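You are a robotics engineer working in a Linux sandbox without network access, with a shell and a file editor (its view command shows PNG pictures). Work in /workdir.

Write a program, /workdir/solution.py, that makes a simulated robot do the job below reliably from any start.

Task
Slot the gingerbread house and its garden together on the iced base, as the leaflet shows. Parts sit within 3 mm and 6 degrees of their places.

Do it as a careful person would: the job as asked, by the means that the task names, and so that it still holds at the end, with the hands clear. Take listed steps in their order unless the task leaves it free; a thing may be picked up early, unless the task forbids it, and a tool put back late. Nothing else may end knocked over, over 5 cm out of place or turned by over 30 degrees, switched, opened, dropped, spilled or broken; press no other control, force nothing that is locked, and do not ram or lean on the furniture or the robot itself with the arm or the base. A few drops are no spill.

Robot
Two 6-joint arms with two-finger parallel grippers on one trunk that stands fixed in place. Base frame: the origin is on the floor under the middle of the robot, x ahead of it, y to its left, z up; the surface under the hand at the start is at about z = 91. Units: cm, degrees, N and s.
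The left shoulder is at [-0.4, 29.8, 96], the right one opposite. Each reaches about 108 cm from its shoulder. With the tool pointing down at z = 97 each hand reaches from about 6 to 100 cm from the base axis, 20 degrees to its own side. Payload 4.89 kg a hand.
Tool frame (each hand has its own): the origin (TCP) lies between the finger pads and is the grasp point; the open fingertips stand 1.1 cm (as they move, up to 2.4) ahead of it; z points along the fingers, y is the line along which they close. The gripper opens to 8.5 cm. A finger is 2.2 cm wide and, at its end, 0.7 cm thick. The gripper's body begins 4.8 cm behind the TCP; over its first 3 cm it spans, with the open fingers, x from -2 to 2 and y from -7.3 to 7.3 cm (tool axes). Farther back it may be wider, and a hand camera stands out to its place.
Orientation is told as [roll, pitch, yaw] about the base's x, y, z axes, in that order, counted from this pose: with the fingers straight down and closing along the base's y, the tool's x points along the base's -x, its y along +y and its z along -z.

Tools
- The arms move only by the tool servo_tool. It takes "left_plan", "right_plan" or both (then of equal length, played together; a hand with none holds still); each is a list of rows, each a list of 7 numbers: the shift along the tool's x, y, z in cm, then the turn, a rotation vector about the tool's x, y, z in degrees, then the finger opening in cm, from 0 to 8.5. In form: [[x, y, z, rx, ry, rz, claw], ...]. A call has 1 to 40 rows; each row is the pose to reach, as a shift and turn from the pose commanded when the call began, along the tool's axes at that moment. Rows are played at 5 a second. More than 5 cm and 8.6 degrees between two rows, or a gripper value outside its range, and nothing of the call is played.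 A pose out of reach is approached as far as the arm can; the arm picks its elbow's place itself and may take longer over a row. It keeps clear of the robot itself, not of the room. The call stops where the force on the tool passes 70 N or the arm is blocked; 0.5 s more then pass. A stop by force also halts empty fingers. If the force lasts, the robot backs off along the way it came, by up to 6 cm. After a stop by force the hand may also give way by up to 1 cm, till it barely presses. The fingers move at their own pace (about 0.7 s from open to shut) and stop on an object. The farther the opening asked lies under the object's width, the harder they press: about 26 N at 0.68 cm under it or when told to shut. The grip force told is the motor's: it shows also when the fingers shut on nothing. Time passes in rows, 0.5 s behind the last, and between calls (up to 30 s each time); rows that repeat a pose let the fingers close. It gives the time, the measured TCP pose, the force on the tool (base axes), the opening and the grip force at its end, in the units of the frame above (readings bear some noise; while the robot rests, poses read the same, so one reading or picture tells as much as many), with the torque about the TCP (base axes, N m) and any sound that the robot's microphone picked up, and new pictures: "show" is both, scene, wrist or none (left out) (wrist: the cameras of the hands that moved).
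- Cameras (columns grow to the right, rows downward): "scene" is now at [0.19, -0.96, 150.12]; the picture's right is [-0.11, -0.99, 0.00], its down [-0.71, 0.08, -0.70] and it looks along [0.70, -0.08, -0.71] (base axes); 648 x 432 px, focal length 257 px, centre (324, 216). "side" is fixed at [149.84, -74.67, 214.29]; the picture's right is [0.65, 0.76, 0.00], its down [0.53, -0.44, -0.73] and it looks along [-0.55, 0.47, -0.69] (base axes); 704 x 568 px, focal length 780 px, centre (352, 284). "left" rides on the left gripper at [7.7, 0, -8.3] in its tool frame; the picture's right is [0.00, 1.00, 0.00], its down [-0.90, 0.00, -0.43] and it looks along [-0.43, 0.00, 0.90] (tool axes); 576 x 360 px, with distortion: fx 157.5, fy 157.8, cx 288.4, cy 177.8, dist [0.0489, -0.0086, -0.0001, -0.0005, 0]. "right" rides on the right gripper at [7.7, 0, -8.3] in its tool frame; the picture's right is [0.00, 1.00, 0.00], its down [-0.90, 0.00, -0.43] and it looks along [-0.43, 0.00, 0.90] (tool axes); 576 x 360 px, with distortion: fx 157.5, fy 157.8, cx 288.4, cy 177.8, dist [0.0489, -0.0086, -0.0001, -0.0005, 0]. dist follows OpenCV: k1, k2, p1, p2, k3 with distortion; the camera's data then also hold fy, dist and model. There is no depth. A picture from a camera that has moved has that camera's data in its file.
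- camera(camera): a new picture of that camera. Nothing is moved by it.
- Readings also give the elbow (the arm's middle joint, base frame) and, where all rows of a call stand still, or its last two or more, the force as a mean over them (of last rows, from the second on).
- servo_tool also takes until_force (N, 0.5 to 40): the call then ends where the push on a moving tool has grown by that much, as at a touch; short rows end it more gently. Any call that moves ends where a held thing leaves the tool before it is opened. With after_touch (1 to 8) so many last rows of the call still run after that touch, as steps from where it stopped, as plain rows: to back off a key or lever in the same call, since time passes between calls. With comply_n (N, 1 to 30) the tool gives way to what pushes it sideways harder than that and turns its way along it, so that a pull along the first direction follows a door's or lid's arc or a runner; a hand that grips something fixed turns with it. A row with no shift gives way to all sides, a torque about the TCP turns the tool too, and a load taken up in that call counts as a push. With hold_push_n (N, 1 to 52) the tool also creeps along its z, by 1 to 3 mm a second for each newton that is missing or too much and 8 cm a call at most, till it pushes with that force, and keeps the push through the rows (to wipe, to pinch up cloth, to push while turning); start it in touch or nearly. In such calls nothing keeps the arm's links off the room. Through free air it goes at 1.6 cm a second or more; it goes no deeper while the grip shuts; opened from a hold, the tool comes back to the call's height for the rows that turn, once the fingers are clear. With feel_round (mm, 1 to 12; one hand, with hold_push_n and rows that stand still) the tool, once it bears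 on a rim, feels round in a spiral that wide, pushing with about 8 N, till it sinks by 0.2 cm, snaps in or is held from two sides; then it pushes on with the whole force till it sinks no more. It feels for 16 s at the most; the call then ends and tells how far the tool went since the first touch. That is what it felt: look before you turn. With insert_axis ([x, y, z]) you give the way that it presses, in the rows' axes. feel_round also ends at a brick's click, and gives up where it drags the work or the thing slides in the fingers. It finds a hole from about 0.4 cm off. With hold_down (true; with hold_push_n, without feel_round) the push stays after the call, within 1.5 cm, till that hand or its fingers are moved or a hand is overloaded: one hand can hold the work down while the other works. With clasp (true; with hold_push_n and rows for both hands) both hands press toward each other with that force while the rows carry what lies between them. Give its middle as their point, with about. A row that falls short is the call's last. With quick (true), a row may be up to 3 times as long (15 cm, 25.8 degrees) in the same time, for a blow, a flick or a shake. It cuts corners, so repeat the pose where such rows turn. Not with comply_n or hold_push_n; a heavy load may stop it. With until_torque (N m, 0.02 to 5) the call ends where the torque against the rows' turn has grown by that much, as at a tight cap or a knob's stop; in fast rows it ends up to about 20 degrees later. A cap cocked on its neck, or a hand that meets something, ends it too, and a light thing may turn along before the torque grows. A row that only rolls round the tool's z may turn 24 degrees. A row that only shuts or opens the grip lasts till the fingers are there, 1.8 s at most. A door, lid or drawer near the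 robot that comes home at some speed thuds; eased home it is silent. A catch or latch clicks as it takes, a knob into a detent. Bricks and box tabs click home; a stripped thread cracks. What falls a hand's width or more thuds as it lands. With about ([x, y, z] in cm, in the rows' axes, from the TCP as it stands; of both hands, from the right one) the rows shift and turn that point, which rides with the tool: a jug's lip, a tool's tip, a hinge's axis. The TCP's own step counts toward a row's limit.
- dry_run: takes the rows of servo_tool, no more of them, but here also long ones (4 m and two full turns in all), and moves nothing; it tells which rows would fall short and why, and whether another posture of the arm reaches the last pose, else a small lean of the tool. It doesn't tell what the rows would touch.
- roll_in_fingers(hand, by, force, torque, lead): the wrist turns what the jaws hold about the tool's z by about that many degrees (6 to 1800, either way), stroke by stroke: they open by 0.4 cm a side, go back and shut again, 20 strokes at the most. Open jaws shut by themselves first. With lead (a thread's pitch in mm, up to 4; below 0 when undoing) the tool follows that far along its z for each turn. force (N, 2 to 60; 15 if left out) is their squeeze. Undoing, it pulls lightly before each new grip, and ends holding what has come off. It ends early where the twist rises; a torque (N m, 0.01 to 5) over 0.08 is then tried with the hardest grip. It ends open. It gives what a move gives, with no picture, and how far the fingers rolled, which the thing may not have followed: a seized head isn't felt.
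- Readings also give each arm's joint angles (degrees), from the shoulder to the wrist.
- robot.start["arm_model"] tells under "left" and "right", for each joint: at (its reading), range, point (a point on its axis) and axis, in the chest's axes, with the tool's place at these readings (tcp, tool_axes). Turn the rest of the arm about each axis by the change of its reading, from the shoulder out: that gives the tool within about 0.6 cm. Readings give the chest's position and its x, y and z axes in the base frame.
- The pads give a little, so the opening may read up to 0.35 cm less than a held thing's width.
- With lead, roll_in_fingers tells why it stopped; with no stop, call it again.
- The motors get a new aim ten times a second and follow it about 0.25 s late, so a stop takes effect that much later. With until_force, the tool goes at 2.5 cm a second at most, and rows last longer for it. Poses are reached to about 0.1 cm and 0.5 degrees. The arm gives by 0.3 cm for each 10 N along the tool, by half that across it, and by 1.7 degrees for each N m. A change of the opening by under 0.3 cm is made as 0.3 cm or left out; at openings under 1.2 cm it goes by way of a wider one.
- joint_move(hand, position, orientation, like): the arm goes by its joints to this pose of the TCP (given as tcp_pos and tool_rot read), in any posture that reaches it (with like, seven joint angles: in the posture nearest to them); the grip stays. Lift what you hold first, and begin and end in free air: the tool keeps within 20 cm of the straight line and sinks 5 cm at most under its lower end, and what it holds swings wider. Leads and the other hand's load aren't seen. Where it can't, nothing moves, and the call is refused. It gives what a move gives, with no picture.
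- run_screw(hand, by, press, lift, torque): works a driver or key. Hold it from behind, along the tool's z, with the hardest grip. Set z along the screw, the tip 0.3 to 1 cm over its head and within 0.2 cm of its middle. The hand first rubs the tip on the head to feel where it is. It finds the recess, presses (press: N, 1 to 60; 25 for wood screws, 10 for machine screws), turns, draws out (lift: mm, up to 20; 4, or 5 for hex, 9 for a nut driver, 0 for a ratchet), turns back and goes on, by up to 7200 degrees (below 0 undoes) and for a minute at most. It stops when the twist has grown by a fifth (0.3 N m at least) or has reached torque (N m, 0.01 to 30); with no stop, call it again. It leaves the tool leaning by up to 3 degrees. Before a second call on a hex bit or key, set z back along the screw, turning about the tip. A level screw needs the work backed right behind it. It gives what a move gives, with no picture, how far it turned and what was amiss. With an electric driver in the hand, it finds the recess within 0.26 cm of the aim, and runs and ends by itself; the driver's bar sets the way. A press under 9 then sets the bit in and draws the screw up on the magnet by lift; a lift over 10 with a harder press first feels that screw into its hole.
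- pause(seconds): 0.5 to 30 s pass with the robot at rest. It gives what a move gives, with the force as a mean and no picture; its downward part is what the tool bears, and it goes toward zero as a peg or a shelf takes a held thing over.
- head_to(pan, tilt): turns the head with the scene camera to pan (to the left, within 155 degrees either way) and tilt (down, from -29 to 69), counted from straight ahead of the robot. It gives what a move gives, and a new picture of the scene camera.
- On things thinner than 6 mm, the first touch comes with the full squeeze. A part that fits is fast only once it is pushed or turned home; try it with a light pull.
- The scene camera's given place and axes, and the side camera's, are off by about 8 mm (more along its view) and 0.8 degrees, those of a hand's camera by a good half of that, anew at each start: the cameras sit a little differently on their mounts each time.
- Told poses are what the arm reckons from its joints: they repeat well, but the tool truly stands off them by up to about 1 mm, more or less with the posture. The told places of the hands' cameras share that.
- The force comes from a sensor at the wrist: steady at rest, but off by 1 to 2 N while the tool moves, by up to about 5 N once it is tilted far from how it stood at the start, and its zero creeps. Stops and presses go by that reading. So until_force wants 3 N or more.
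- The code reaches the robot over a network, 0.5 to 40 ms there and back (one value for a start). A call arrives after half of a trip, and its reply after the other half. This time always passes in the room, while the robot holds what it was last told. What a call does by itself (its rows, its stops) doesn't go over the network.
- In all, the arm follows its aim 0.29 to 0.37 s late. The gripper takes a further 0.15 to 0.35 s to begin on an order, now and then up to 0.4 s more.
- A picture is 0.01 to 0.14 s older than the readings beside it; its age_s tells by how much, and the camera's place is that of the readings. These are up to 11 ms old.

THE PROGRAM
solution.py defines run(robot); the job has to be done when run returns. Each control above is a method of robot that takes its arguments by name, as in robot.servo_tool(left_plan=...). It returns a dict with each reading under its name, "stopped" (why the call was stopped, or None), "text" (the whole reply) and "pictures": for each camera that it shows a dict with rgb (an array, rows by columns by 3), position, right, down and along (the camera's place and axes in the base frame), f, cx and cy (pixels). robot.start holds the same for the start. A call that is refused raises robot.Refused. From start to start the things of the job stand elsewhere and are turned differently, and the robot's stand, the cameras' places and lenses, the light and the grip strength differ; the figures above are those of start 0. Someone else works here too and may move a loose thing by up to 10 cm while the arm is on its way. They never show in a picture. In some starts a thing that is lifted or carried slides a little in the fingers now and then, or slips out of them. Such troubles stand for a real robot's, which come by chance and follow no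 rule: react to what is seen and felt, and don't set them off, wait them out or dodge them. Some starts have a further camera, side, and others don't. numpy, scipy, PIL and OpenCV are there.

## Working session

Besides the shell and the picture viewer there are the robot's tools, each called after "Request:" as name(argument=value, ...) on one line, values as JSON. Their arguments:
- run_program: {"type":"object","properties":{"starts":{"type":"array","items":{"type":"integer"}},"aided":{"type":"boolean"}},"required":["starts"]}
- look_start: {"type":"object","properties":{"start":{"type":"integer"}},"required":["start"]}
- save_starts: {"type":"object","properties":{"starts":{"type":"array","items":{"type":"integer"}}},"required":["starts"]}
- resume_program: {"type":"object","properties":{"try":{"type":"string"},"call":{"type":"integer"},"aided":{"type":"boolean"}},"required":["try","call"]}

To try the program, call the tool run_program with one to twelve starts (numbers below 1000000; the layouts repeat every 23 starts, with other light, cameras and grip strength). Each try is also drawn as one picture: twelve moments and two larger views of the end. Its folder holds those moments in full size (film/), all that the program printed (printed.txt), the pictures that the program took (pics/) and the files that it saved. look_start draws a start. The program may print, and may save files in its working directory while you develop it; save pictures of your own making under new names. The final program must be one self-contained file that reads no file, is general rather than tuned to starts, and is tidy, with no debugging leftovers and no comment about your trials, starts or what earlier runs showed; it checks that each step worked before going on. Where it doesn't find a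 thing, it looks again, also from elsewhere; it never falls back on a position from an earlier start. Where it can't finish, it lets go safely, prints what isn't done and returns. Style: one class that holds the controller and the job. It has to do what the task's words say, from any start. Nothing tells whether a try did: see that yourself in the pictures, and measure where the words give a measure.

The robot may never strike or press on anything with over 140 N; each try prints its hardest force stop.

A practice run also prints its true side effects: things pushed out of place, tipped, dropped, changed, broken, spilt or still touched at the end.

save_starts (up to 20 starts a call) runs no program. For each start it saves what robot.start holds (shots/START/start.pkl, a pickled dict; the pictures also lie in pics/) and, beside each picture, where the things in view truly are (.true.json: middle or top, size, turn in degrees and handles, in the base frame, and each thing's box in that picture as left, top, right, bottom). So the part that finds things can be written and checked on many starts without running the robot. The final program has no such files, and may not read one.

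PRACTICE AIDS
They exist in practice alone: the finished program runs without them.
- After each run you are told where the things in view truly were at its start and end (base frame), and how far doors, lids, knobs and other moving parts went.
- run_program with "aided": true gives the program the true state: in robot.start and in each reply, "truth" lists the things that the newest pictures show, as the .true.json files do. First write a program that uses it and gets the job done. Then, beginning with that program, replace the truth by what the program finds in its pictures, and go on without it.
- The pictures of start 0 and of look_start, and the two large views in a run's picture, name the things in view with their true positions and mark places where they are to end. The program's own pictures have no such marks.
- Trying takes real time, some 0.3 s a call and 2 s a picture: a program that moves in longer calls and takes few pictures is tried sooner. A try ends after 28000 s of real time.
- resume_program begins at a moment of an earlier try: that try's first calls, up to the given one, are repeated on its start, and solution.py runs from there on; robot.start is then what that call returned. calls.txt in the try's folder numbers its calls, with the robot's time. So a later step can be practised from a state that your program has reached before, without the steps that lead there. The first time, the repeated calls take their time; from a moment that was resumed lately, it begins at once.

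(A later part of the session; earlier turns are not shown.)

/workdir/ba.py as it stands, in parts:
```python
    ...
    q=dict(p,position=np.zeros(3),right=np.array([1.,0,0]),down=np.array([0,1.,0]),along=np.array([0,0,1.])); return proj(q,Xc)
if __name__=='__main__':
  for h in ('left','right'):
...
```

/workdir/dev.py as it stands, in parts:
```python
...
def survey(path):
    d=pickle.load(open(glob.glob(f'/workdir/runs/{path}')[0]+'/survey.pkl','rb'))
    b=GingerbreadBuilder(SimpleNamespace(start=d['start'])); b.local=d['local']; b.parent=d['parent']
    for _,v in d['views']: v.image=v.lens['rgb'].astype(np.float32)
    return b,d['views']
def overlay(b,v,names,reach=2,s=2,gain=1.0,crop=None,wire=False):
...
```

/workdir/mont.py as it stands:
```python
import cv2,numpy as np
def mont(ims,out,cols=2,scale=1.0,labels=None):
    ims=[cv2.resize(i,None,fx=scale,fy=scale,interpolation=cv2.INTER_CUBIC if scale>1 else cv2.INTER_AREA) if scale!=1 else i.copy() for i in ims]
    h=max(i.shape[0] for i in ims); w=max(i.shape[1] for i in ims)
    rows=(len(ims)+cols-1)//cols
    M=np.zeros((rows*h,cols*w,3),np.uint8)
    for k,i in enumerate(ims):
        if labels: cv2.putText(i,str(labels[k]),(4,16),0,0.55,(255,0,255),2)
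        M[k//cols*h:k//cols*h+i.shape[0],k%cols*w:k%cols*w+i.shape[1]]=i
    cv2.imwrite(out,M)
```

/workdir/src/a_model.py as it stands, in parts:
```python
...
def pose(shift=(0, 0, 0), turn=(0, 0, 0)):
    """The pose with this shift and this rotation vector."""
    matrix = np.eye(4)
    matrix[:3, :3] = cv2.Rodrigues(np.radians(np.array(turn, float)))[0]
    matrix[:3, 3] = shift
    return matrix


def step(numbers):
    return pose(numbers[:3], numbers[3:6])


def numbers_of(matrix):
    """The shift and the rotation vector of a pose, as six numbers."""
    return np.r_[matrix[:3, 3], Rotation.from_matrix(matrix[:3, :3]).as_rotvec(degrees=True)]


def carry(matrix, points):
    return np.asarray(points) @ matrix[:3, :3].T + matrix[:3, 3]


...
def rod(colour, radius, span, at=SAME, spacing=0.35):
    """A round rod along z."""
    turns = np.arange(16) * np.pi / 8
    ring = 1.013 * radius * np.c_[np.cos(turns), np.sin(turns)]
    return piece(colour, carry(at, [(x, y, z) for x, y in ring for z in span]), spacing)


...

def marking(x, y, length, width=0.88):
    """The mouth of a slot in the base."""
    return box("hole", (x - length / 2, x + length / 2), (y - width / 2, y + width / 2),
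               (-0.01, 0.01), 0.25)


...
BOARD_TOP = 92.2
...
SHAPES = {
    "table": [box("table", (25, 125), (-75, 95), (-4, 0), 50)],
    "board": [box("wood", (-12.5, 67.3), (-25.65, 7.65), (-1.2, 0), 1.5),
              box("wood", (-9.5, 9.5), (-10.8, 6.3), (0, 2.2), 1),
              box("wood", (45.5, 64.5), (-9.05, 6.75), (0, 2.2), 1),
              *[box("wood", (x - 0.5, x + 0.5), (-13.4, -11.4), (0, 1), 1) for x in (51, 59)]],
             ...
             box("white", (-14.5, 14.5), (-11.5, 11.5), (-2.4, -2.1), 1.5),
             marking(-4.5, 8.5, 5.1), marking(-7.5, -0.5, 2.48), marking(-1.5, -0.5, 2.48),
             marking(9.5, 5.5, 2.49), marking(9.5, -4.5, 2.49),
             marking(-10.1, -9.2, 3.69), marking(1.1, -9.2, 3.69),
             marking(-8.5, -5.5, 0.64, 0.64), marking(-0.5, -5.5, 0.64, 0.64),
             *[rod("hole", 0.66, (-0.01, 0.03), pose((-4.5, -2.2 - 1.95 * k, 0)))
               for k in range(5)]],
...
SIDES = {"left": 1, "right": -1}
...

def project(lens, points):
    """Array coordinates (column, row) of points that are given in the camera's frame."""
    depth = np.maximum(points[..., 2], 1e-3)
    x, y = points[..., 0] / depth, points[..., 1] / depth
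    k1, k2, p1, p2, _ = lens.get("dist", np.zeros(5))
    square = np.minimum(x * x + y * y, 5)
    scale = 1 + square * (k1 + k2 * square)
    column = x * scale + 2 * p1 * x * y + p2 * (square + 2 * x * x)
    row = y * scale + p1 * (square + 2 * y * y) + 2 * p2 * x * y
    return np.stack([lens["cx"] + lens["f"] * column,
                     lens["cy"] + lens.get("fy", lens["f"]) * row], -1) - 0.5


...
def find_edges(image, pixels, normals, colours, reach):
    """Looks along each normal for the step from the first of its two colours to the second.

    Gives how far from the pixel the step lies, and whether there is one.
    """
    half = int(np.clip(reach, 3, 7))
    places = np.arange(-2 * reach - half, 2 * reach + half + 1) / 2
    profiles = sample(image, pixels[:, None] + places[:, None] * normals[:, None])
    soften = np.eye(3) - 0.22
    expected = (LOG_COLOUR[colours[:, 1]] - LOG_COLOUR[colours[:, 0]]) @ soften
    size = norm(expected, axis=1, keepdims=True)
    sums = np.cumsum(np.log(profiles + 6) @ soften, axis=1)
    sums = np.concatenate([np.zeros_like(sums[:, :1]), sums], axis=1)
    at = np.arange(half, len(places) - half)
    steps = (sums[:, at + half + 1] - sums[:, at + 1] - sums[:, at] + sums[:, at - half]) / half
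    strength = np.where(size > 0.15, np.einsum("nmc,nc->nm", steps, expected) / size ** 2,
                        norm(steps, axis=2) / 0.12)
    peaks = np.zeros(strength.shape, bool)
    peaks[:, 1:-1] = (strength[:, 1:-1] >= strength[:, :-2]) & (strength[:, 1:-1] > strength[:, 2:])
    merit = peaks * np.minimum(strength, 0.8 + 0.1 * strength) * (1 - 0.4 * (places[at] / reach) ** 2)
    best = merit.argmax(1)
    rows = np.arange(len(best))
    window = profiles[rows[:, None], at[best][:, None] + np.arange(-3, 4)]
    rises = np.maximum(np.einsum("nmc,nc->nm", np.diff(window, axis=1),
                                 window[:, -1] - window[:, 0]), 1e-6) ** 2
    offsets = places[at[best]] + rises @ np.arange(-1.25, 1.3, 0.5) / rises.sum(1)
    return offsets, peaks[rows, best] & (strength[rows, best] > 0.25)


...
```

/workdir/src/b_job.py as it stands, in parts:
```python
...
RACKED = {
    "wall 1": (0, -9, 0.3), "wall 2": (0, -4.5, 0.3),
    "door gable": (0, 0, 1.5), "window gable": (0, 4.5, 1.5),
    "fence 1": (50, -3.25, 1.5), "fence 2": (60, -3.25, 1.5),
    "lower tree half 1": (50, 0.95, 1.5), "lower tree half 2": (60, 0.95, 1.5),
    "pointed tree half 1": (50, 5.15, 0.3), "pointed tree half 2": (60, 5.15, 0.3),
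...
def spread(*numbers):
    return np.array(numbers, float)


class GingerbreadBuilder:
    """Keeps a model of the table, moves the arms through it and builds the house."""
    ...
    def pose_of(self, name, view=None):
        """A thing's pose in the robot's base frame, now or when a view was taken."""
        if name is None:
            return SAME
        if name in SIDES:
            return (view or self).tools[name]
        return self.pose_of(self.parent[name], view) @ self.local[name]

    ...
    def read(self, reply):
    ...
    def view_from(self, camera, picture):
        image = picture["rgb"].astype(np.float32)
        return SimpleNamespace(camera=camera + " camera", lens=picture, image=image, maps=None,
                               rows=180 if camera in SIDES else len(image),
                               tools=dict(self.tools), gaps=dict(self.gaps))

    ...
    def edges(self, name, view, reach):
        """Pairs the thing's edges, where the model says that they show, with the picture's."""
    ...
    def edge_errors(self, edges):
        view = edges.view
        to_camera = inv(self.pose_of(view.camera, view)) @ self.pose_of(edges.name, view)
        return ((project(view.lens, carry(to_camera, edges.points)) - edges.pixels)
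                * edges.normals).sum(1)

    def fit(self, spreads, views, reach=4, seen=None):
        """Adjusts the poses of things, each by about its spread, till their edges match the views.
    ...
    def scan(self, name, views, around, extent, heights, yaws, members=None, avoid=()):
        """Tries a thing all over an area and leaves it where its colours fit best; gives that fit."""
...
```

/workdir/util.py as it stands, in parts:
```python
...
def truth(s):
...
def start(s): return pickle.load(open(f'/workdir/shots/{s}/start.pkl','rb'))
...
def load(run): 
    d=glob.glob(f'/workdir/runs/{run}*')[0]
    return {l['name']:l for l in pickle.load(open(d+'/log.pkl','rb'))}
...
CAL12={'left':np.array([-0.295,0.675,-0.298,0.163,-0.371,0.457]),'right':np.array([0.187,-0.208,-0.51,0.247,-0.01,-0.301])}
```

View /workdir/pics/a.png

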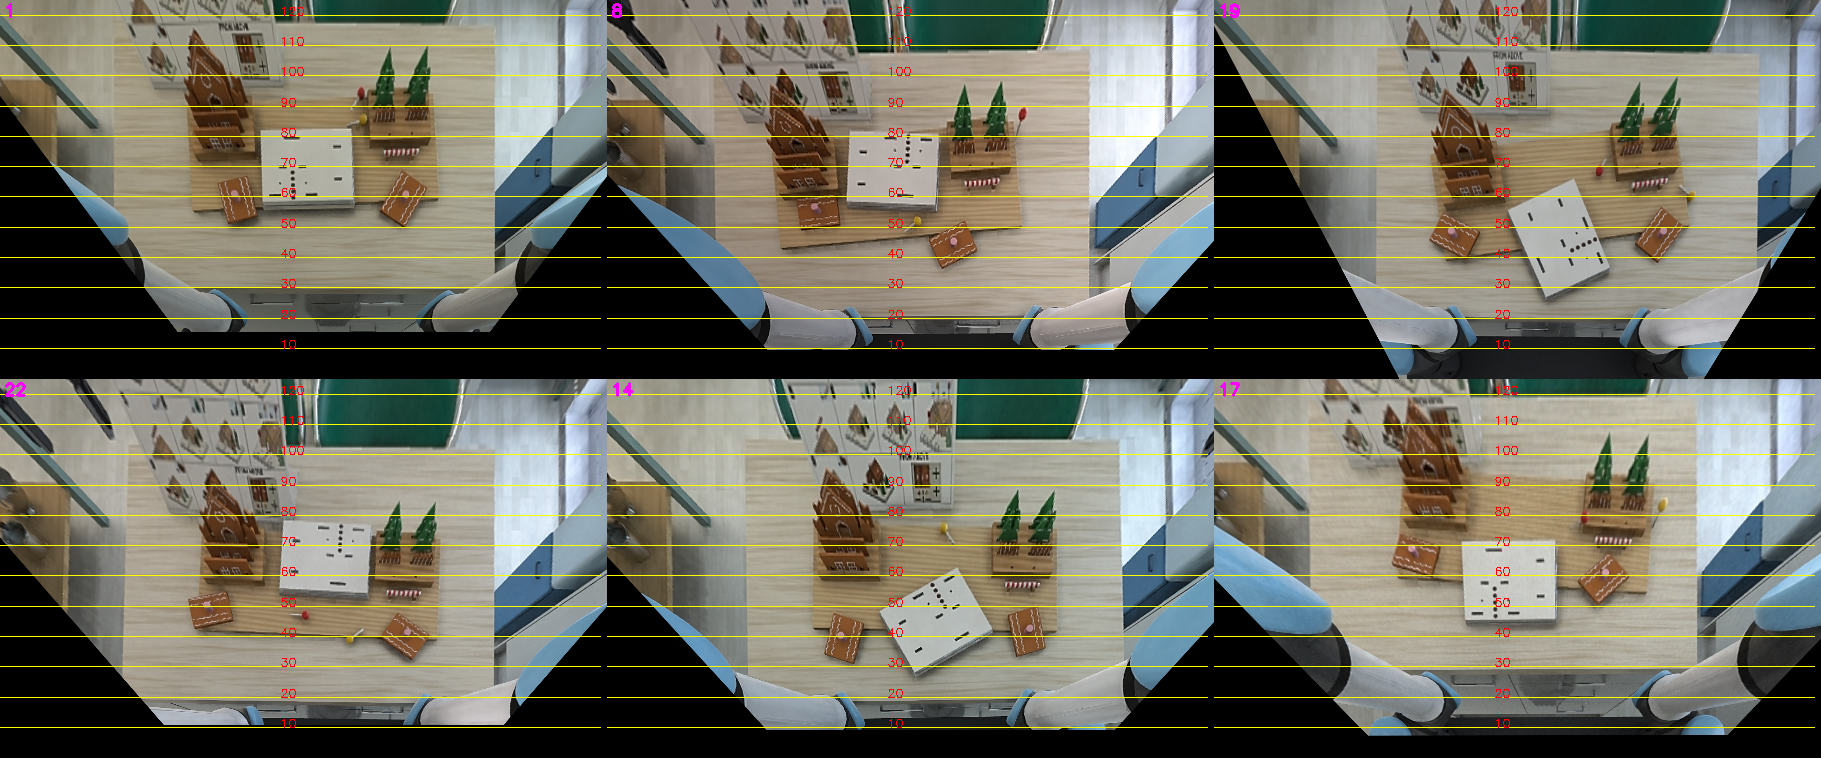

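```bash
cd /workdir
cat > t1.py <<'E'
from dev import *
import sys
def cal(b,V,verbose=True):
    out=[]
    for h in SIDES:
        vs=[v for n,v in V if n==h+' base']; cam=h+' camera'; m0=b.local[cam].copy()
        if h=='left':
            T=b.pose_of('base'); y=numbers_of(T)[5]
            s=b.scan('base',vs[:1],T[:2,3],4,[94.6],y+np.arange(-6,7,2))
            q=b.fit({'base':spread(2,2,1,4,4,3)},vs[:1],7)
        q0=b.fit({cam:spread(.5,.5,.5,.5,.5,.5)},vs[:1],7,seen=[h])
        q=b.fit({'base':spread(1,1,1,3,3,2),cam:spread(.5,.5,.5,.5,.5,.5)},vs,7,seen=['base',h])
        e=np.concatenate([b.edge_errors(b.edges('base',v,2)) for v in vs]); ep=np.concatenate([b.edge_errors(b.edges(h,v,2)) for v in vs])
        if verbose: print(h[0],'q %.2f %.2f'%(q0,q),numbers_of(inv(m0)@b.local[cam]),'base',numbers_of(b.pose_of('base')),'res %.2f pad %.2f n %d %d'%(1.48*np.median(abs(e)),1.48*np.median(abs(ep)),len(e),len(ep)))
if __name__=='__main__':
  for s in (1,2,3,7,8,10,14,17,18,19,20,22):
    b,V=survey(f'010_start{s}'); t=time.time(); print(s,[x['centre'] for x in truth(s) if 'base' in x['name']]); cal(b,V)
    if s==1: mont([overlay(b,v,['base',n.split()[0]],s=2,gain=1.3)[:560,200:950] for n,v in V[1:5]],'pics/a.png',2)
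  print(time.time()-t)
E
python3 t1.py
```

```text
1 [[65.8, 7.9, 93.4]]
l q 0.69 0.94 [-0.13 -0.48  0.28 -0.07  0.17 -0.16] base [ 65.72   7.89  94.56  -0.01   0.07 -88.26] res 0.27 pad 0.29 n 1264 127
r q 0.78 0.97 [ 0.29  0.08  0.18 -0.01 -0.08  0.24] base [ 65.82   7.77  94.52  -0.02  -0.01 -88.23] res 0.15 pad 0.29 n 1303 146
2 [[68.5, 1.5, 93.4]]
l q 0.82 0.97 [-0.41 -0.1  -0.38  0.17  0.22 -0.32] base [ 68.46   1.5   94.55  -0.05   0.03 -89.09] res 0.18 pad 0.40 n 1417 144
r q 0.66 0.89 [ 0.01 -0.34 -0.63  0.51  0.36 -0.11] base [ 68.46   1.53  94.46  -0.15   0.01 -89.09] res 0.41 pad 0.34 n 1242 116
3 [[44.4, 17.0, 93.2]]
l q 0.81 0.95 [ 0.14  0.53 -0.33  0.04  0.25  0.2 ] base [ 44.34  17.    94.36  -3.43  -1.62 112.71] res 0.18 pad 0.42 n 1293 121
r q 0.71 0.96 [ 0.23  0.06  0.67  0.18  0.07 -0.14] base [ 44.32  17.    94.38  -3.36  -1.56 112.76] res 0.14 pad 0.36 n 1238 138
7 [[48.8, 2.7, 93.4]]
l q 0.03 0.84 [-0.74 -0.36  0.22  0.08 -0.33 -0.05] base [48.72  2.71 94.51 -1.3  -3.53 38.48] res 0.38 pad 1.16 n 1319 119
r q 0.71 0.94 [-0.01  0.09  0.13  0.17 -0.28 -0.03] base [48.71  2.75 94.53 -1.17 -3.38 38.37] res 0.26 pad 0.26 n 1240 118
8 [[64.7, 15.5, 93.4]]
l q 0.66 0.91 [ 0.03  0.03 -0.09 -0.05  0.01 -0.02] base [64.75 15.53 94.53  0.12 -0.04 86.96] res 0.39 pad 0.28 n 1264 126
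r q 0.56 0.96 [ 0.08 -0.54 -0.33 -0.02  0.06  0.4 ] base [64.81 15.59 94.54  0.06 -0.09 86.92] res 0.19 pad 0.29 n 1348 135
10 [[60.6, 6.8, 93.4]]
l q 0.56 0.94 [-0.55  0.01  0.44  0.55  0.25  0.05] base [  60.56    6.82   94.52   -0.07   -0.07 -158.22] res 0.32 pad 0.21 n 1317 129
r q 0.61 0.95 [-0.32  0.26  0.14  0.15  0.23  0.17] base [  60.52    6.83   94.54   -0.2     0.09 -158.33] res 0.16 pad 0.18 n 1240 120
14 [[43.4, -0.6, 93.4]]
l q 0.72 0.94 [ 0.01 -0.33  0.19  0.16  0.18 -0.16] base [ 43.46  -0.62  94.5    0.04   0.16 119.02] res 0.25 pad 0.44 n 1314 118
r q 0.77 0.96 [-0.35  0.02 -0.22 -0.16 -0.26  0.  ] base [ 43.49  -0.56  94.52  -0.03  -0.04 118.74] res 0.18 pad 0.40 n 1291 143
17 [[54.7, 11.1, 93.3]]
l q 0.23 0.96 [-0.43 -0.09 -0.55 -0.11 -0.11 -0.08] base [ 54.59  11.1   94.42   3.55  -4.09 -89.99] res 0.16 pad 0.26 n 1390 137
r q 0.84 0.96 [-0.06  0.28 -0.09 -0.1   0.39 -0.09] base [ 54.56  11.13  94.53   3.54  -4.25 -89.77] res 0.17 pad 0.19 n 1270 135
18 [[56.8, 12.1, 93.4]]
l q 0.74 0.96 [ 0.1  -0.12 -0.78  0.26  0.06  0.27] base [56.74 12.06 94.61  0.01 -0.01 11.04] res 0.16 pad 0.14 n 1374 135
r q 0.75 0.90 [-0.24  0.62  0.48  0.37 -0.2   0.28] base [56.79 12.09 94.47  0.16  0.08 10.83] res 0.39 pad 0.24 n 1183 125
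19 [[42.4, -3.3, 93.4]]
l q 0.75 0.94 [-0.29 -0.02  0.24 -0.11  0.31 -0.68] base [42.32 -3.35 94.5  -0.19 -4.02 25.  ] res 0.33 pad 0.29 n 1362 120
r q 0.75 0.95 [-0.18  0.15  0.91  0.41  0.46 -0.29] base [42.37 -3.32 94.54 -0.22 -3.94 25.04] res 0.20 pad 0.24 n 1288 127
20 [[52.0, 19.3, 93.4]]
l q 0.69 0.96 [ 0.39  0.25 -0.06  0.03  0.07 -0.07] base [ 51.98  19.32  94.61   0.15   0.02 -14.87] res 0.17 pad 0.14 n 1359 129
r q 0.74 0.96 [ 0.11 -0.32 -0.01  0.17  0.37 -0.82] base [ 51.97  19.38  94.47   0.06  -0.03 -14.48] res 0.19 pad 0.22 n 1384 129
22 [[64.8, 3.3, 93.4]]
l q 0.16 0.96 [-0.94  0.17 -0.1  -0.18 -0.25  0.17] base [64.84  3.35 94.63 -0.06  0.09 87.71] res 0.17 pad 0.25 n 1281 132
r q 0.72 0.89 [-0.08 -0.26 -0.04  0.12 -0.09  0.26] base [64.83  3.3  94.51  0.11 -0.01 87.61] res 0.38 pad 0.34 n 1187 119
1.2492012977600098
```

View /workdir/pics/a.png

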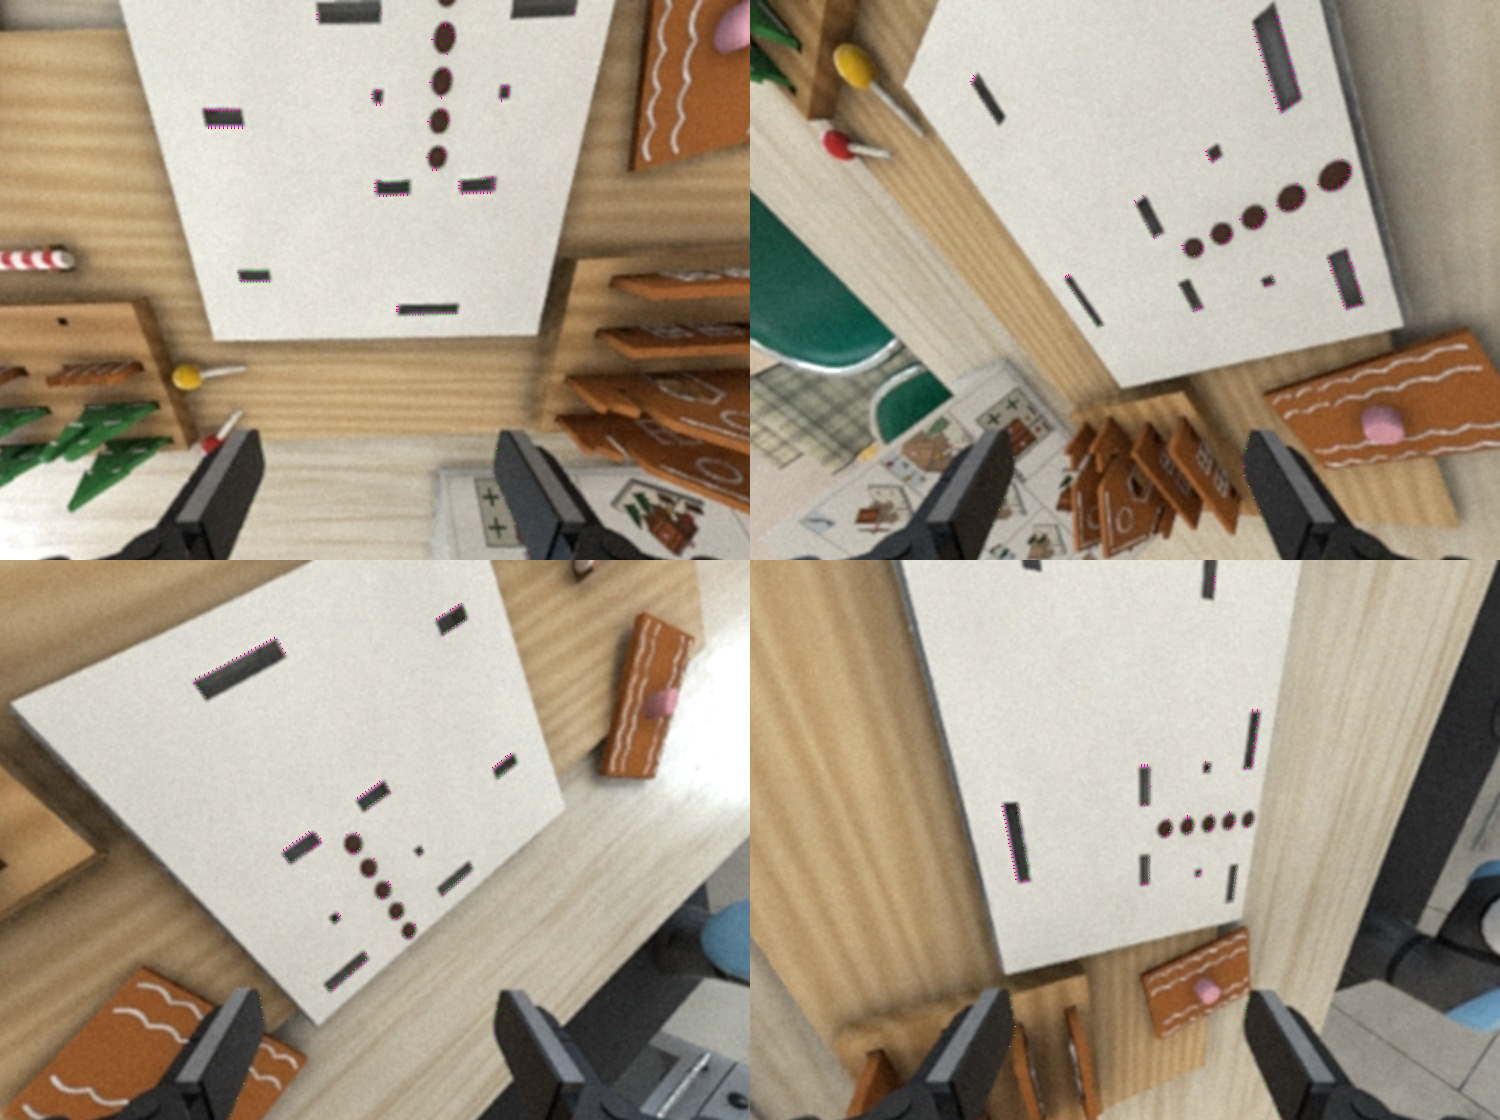

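```bash
cd /workdir; sed -i 's/    window = profiles\[rows\[:, None\], at\[best\]\[:, None\] + np.arange(-3, 4)\]/    window = profiles[rows[:, None], at[best][:, None] + np.arange(-3, 4)] ** GAMMA/' src/a_model.py; sed -i 's/^def project(lens/GAMMA = 2.2\n\n\ndef project(lens/' src/a_model.py
cat > t2.py <<'E'
import dev
from dev import *
def cal(b,V):
    out=[]
    for h in SIDES:
        vs=[v for n,v in V if n==h+' base']; cam=h+' camera'; m0=b.local[cam].copy()
        if h=='left':
            T=b.pose_of('base'); y=numbers_of(T)[5]
            s=b.scan('base',vs[:1],T[:2,3],4,[94.6],y+np.arange(-6,7,2))
            q=b.fit({'base':spread(2,2,1,4,4,3)},vs[:1],7)
        q=b.fit({'base':spread(1,1,1,3,3,2),cam:spread(.5,.5,.5,.5,.5,.5)},vs,12,seen=['base'])
        E=[b.edges('base',v,2) for v in vs]
        e=[]
        for x in E:
            P=x.points; c=np.array([p.centre for p in SHAPES['base'][2:]]); k=norm(P[:,None]-c,axis=2).argmin(1)
            tc=inv(b.pose_of(cam,x.view))@b.pose_of('base'); out_=np.sign(((project(x.view.lens,carry(tc,P))-project(x.view.lens,carry(tc,c[k])))*x.normals).sum(1))
            e.append(np.c_[-b.edge_errors(x)*out_,k>=9])
        e=np.vstack(e)
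        out.append([np.median(e[e[:,1]==0,0]),np.median(e[e[:,1]==1,0]),1.48*np.median(abs(e[:,0]-np.median(e[:,0]))),b.pose_of('base')[2,3]])
    return out
for g in (1,1.6,2.2):
  dev.GAMMA=g; R=[]
  for s in (1,2,8,10,14,18,20,22):
    b,V=survey(f'010_start{s}'); R+=cal(b,V)
  R=np.array(R); print(g); print(R.T); print(R.mean(0),R.std(0))
E
python3 t2.py
```

```text
1
[[-0.12 -0.01 -0.05 -0.23 -0.19 -0.05 -0.17  0.   -0.11  0.06  0.01 -0.19  0.02 -0.06  0.01 -0.18]
 [-0.17  0.02 -0.05 -0.36 -0.34 -0.06 -0.22  0.06 -0.16  0.06  0.06 -0.48  0.09 -0.07  0.04 -0.44]
 [ 0.17  0.14  0.15  0.27  0.27  0.16  0.17  0.16  0.17  0.16  0.15  0.29  0.16  0.16  0.17  0.2 ]
 [94.56 94.5  94.54 94.46 94.54 94.53 94.53 94.55 94.5  94.52 94.61 94.48 94.61 94.45 94.63 94.52]]
[-0.08 -0.13  0.18 94.53] [0.09 0.18 0.05 0.05]
1.6
[[-0.02  0.07  0.04 -0.1  -0.07  0.06 -0.06  0.08  0.01  0.13  0.08 -0.07  0.1   0.05  0.08 -0.06]
 [-0.02  0.14  0.09 -0.32 -0.32  0.06 -0.08  0.15 -0.02  0.17  0.18 -0.33  0.17  0.07  0.16 -0.36]
 [ 0.12  0.16  0.13  0.21  0.23  0.16  0.13  0.18  0.12  0.2   0.17  0.23  0.2   0.15  0.2   0.18]
 [94.59 94.54 94.57 94.5  94.58 94.56 94.57 94.58 94.54 94.55 94.64 94.53 94.64 94.49 94.66 94.55]]
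[ 0.02 -0.02  0.17 94.57] [0.07 0.2  0.03 0.05]
2.2
[[ 0.06  0.15  0.12  0.02  0.02  0.14  0.06  0.15  0.1   0.19  0.15  0.03  0.17  0.12  0.14  0.04]
 [ 0.09  0.24  0.2  -0.21 -0.22  0.17  0.04  0.22  0.09  0.24  0.26 -0.21  0.25  0.16  0.24 -0.23]
 [ 0.14  0.21  0.17  0.23  0.25  0.2   0.15  0.23  0.14  0.25  0.22  0.26  0.24  0.19  0.23  0.19]
 [94.63 94.57 94.6  94.54 94.61 94.58 94.6  94.61 94.57 94.57 94.66 94.56 94.66 94.51 94.68 94.58]]
[ 0.1   0.08  0.21 94.6 ] [0.06 0.18 0.04 0.04]
```

```bash
cd /workdir; python3 - <<'E'
s=open('src/a_model.py').read()
s=s.replace("width=0.88","width=0.9").replace("-0.5, 2.48)","-0.5, 2.5)").replace("2.49)","2.5)").replace("3.69)","3.7)").replace("0.64, 0.64","0.66, 0.66").replace('rod("hole", 0.66,','rod("hole", 0.68,')
s=s.replace("half = int(np.clip(reach, 3, 7))\n    places = np.arange(-2 * reach - half, 2 * reach + half + 1) / 2","half = int(np.clip(reach, 3, 7))\n    places = np.arange(-2 * reach - 7, 2 * reach + 8) / 2")
s=s.replace("at = np.arange(half, len(places) - half)","at = np.arange(7, len(places) - 7)")
s=s.replace("np.arange(-3, 4)] ** GAMMA","np.arange(-WIN, WIN + 1)] ** GAMMA").replace("np.arange(-1.25, 1.3, 0.5)","(np.arange(-WIN, WIN) + 0.5) / 2").replace("GAMMA = 2.2\n","GAMMA = 2.2\nWIN = 4\n")
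s=s.replace("rises @ (np.arange(-WIN, WIN) + 0.5) / 2 / rises.sum(1)","rises @ (np.arange(-WIN, WIN) + 0.5) / 2 / rises.sum(1)")
open('src/a_model.py','w').write(s)
s=open('t2.py').read()
s=s.replace("for g in (1,1.6,2.2):\n  dev.GAMMA=g;","for g in ((1.8,4),(2.2,4),(1.8,5),(2.2,5),(2.2,6)):\n  dev.GAMMA,dev.WIN=g;").replace("print(R.T); ","")
open('t2.py','w').write(s)
E
python3 t2.py
```

```text
(1.8, 4)
[ 0.04 -0.04  0.16 94.57] [0.04 0.12 0.03 0.04]
(2.2, 4)
[ 0.09  0.03  0.17 94.59] [0.04 0.1  0.02 0.04]
(1.8, 5)
[ 0.05 -0.02  0.16 94.58] [0.04 0.09 0.02 0.04]
(2.2, 5)
[ 0.1   0.06  0.17 94.6 ] [0.03 0.06 0.02 0.04]
(2.2, 6)
[ 0.1   0.07  0.17 94.6 ] [0.02 0.05 0.02 0.04]
```

```bash
cd /workdir; python3 - <<'E'
s=open('src/a_model.py').read()
s=s.replace("np.arange(-WIN, WIN + 1)] ** GAMMA","np.arange(-5, 6)] ** GAMMA").replace("rises @ (np.arange(-WIN, WIN) + 0.5) / 2 / rises.sum(1)","rises @ np.linspace(-2.25, 2.25, 10) / rises.sum(1)").replace("WIN = 4\n","")
open('src/a_model.py','w').write(s)
E
cat > t3.py <<'E'
from dev import *
D=[];ims=[]
for s in (1,2,3,7,8,10,14,17,18,19,20,22):
    b,V=survey(f'010_start{s}')
    for h in SIDES:
        vs=[v for n,v in V if n==h+' base']; cam=h+' camera'; m0=b.local[cam].copy()
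        if h=='left':
            T=b.pose_of('base'); y=numbers_of(T)[5]
            b.scan('base',vs[:1],T[:2,3],4,[94.6],y+np.arange(-6,7,2)); b.fit({'base':spread(2,2,1,4,4,3)},vs[:1],7)
        b.fit({'base':spread(1,1,1,3,3,2),cam:spread(.5,.5,.5,.5,.5,.5)},vs,12,seen=['base'])
        m1=b.local[cam].copy()
        if s==18 and h=='left': ims.append(overlay(b,vs[0],[h],s=3,gain=1.6,wire=True)[500:,300:1450])
        q=b.fit({cam:spread(.3,.3,.3,.001,.001,.001)},vs,4,seen=[h])
        D.append(np.r_[b.local[cam][:3,3]-m1[:3,3],q,m1[:3,3]-m0[:3,3]])
D=np.array(D); print(D[:,:4].T); print(D.mean(0),D.std(0))
from util import CAL12
L=load('006'); b=GingerbreadBuilder(SimpleNamespace(start=start(12)))
for k in ('own2',):
    l=L[k]; h=l['hand']; b.local[h+' camera']=b.local[h+' camera']@step(CAL12[h]); b.gaps[h]=2.0
    v=b.view_from(h,l['pic']); b.fit({h+' camera':spread(.3,.3,.3,.001,.001,.001)},[v],4,seen=[h]); ims.append(overlay(b,v,[h],s=3,gain=2.2,wire=True)[500:,300:1450])
mont(ims,'pics/a.png',1)
E
python3 t3.py
```

```text
[[-0.   -0.02 -0.03 -0.01 -0.03 -0.01 -0.03 -0.04 -0.04  0.01 -0.    0.03 -0.04 -0.02  0.01 -0.02  0.03 -0.   -0.02 -0.02  0.02 -0.01 -0.01  0.  ]
 [ 0.04 -0.01  0.04  0.01  0.09 -0.01  0.02 -0.01  0.02 -0.04  0.03  0.09  0.02  0.03  0.03  0.01  0.08  0.06  0.06  0.04 -0.01  0.01 -0.01 -0.02]
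 [-0.05 -0.08 -0.05 -0.01 -0.03 -0.05 -0.01 -0.01 -0.01 -0.09 -0.02  0.   -0.05 -0.06 -0.04 -0.04 -0.04 -0.02 -0.04 -0.01 -0.01 -0.08 -0.02 -0.01]
 [ 0.65  0.71  0.7   0.6   0.58  0.62  0.59  0.63  0.66  0.67  0.67  0.62  0.56  0.68  0.69  0.71  0.72  0.64  0.62  0.66  0.71  0.68  0.71  0.63]]
[-0.01  0.02 -0.03  0.65  0.06 -0.14  0.02] [0.02 0.03 0.03 0.04 0.34 0.32 0.35]
```

View /workdir/pics/a.png

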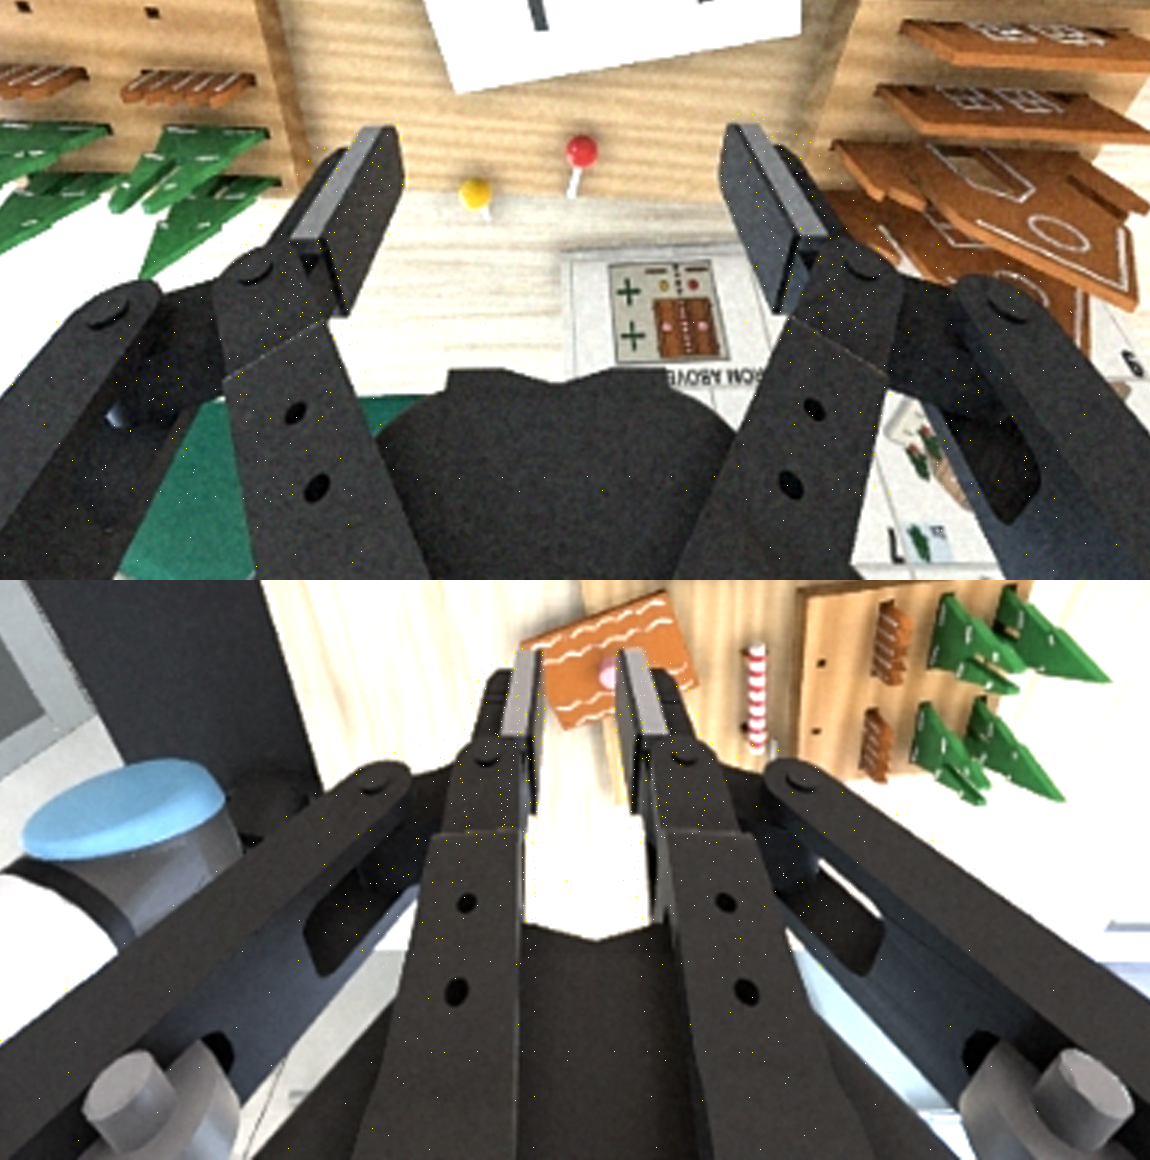

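```bash
cd /workdir; cat > t4.py <<'E'
from dev import *
def cal(b,V):
    for h in SIDES:
        vs=[v for n,v in V if n==h+' base']; cam=h+' camera'
        if h=='left':
            T=b.pose_of('base'); y=numbers_of(T)[5]
            b.scan('base',vs[:1],T[:2,3],4,[94.6],y+np.arange(-6,7,2)); b.fit({'base':spread(2,2,1,4,4,3)},vs[:1],7)
        b.fit({'base':spread(1,1,1,3,3,2),cam:spread(.5,.5,.5,.5,.5,.5)},vs,12,seen=['base'])
        b.fit({'base':spread(1,1,1,3,3,2),cam:spread(.5,.5,.5,.5,.5,.5)},vs,2,seen=['base',h])
SS=(1,2,3,7,8,10,14,17,18,19,20,22)
if __name__=='__main__':
  D={n:[] for n in RACKED}; ims=[]; ALL={}
  for s in SS:
    b,V=survey(f'010_start{s}'); cal(b,V); t=time.time()
    vs=[v for n,v in V if 'rack' in n]; T=b.pose_of('board'); y=numbers_of(T)[5]
    sc=b.scan('board',vs,T[:2,3],7,[BOARD_TOP],y+np.arange(-7,7.1,.7),list(RACKED)); p1=numbers_of(b.pose_of('board'))
    q=b.fit({'board':spread(1,1,.2,.2,.2,1)},vs,7,seen=list(RACKED))
    tr=[x for x in truth(s) if 'door' in x['name']][0]
    print(s,'%.2f %.2f'%(sc,q),p1[[0,1,5]],numbers_of(b.pose_of('board')),tr['centre'],tr['yaw'],'%.1f s'%(time.time()-t))
    for n in RACKED:
        q=b.fit({n:spread(.3,.3,.3,1,1,1)},vs,2); D[n].append(np.r_[numbers_of(inv(pose(RACKED[n]))@b.local[n]),q])
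    if s==18: ims=[overlay(b,v,list(RACKED)[:4] if k<2 else list(RACKED)[4:],s=4,crop=200,gain=1.2) for k,v in enumerate(vs)]
    ALL[s]=(b.local,b.parent)
  pickle.dump(ALL,open('cal010.pkl','wb'))
  for n in D: print(n,np.median(D[n],0),np.std(D[n],0))
  mont(ims,'pics/a.png',2)
E
python3 t4.py
```

```text
1 0.62 0.59 [ 80.4  34.  -86.7] [ 80.38  33.99  92.07  -0.2    0.14 -86.73] [80.4, 34.1, 99.1] -87.0 2.6 s
2 0.53 0.55 [ 78.   29.2 -88.7] [ 78.    29.18  92.11  -0.01   0.02 -89.01] [78.0, 29.2, 99.1] -89.0 2.8 s
3 0.67 0.69 [ 78.   38.4 -98.5] [ 78.18  38.48  92.17  -0.    -0.1  -98.53] [78.1, 38.5, 99.1] -99.0 2.6 s
7 0.63 0.57 [ 76.4  29.6 -92. ] [ 76.31  29.58  92.11  -0.11  -0.02 -92.13] [76.3, 29.6, 99.1] -92.0 2.8 s
8 0.66 0.56 [ 69.2  43.2 -85.7] [ 68.71  43.22  92.11  -0.03  -0.11 -85.22] [68.7, 43.2, 99.1] -85.0 2.6 s
10 0.66 0.58 [ 71.6  33.2 -91.3] [ 71.62  33.11  92.03  -0.26   0.16 -91.54] [71.7, 33.1, 99.1] -92.0 2.7 s
14 0.71 0.57 [ 68.8  26.4 -91.2] [ 68.82  26.35  92.14  -0.03   0.13 -91.28] [68.8, 26.4, 99.1] -91.0 2.6 s
17 0.73 0.65 [ 83.6  33.2 -94.1] [ 83.6   33.26  92.11  -0.24   0.07 -94.02] [83.7, 33.3, 99.1] -94.0 2.6 s
18 0.58 0.51 [ 77.6  37.6 -93.4] [ 77.47  37.57  92.12  -0.11   0.05 -93.25] [77.5, 37.6, 99.1] -93.0 2.7 s
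19 0.74 0.59 [ 65.2  24.8 -81.5] [ 64.94  24.87  92.11  -0.11  -0.04 -81.37] [65.0, 24.9, 99.1] -81.0 2.5 s
20 0.56 0.64 [ 76.8  53.2 -88.2] [ 76.89  53.14  92.08  -0.14   0.15 -88.47] [76.9, 53.1, 99.1] -89.0 2.5 s
22 0.56 0.52 [ 68.4  32.4 -92. ] [ 68.2   32.59  92.1   -0.18   0.08 -91.67] [68.2, 32.6, 99.1] -92.0 2.5 s
wall 1 [-0.   -0.01  0.04 -0.03 -0.13 -0.17  0.63] [0.05 0.04 0.08 0.47 0.27 0.16 0.09]
wall 2 [-0.01  0.02 -0.02  0.03  0.14 -0.09  0.43] [0.04 0.05 0.03 0.38 0.24 0.14 0.08]
door gable [-0.02  0.01 -0.01 -0.09  0.38 -0.03  0.48] [0.05 0.04 0.07 0.5  0.44 0.21 0.07]
window gable [ 0.01  0.02  0.    0.15  0.05 -0.09  0.78] [0.04 0.02 0.02 0.18 0.22 0.22 0.09]
fence 1 [-0.03 -0.02  0.1   0.12 -0.01 -0.37  0.59] [0.09 0.04 0.07 0.15 0.22 0.23 0.1 ]
fence 2 [-0.04  0.01 -0.05 -0.05  0.02 -0.24  0.78] [0.04 0.01 0.04 0.15 0.11 0.22 0.09]
lower tree half 1 [-0.06 -0.02 -0.2  -0.07 -0.08  0.12  0.52] [0.06 0.05 0.08 0.24 0.39 0.34 0.11]
lower tree half 2 [ 0.01 -0.02 -0.02 -0.2   0.3  -0.01  0.43] [0.05 0.03 0.05 0.18 0.25 0.24 0.05]
pointed tree half 1 [-0.02  0.09 -0.09  0.3  -0.22  0.03  0.75] [0.04 0.05 0.07 0.3  0.2  0.28 0.09]
pointed tree half 2 [ 0.06  0.07  0.02  0.33 -0.28 -0.01  0.75] [0.05 0.06 0.07 0.2  0.15 0.12 0.09]
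candy stick [-0.01 -0.02  0.04 -0.03 -0.06 -0.15  0.78] [0.04 0.01 0.04 0.05 0.15 0.14 0.03]
```

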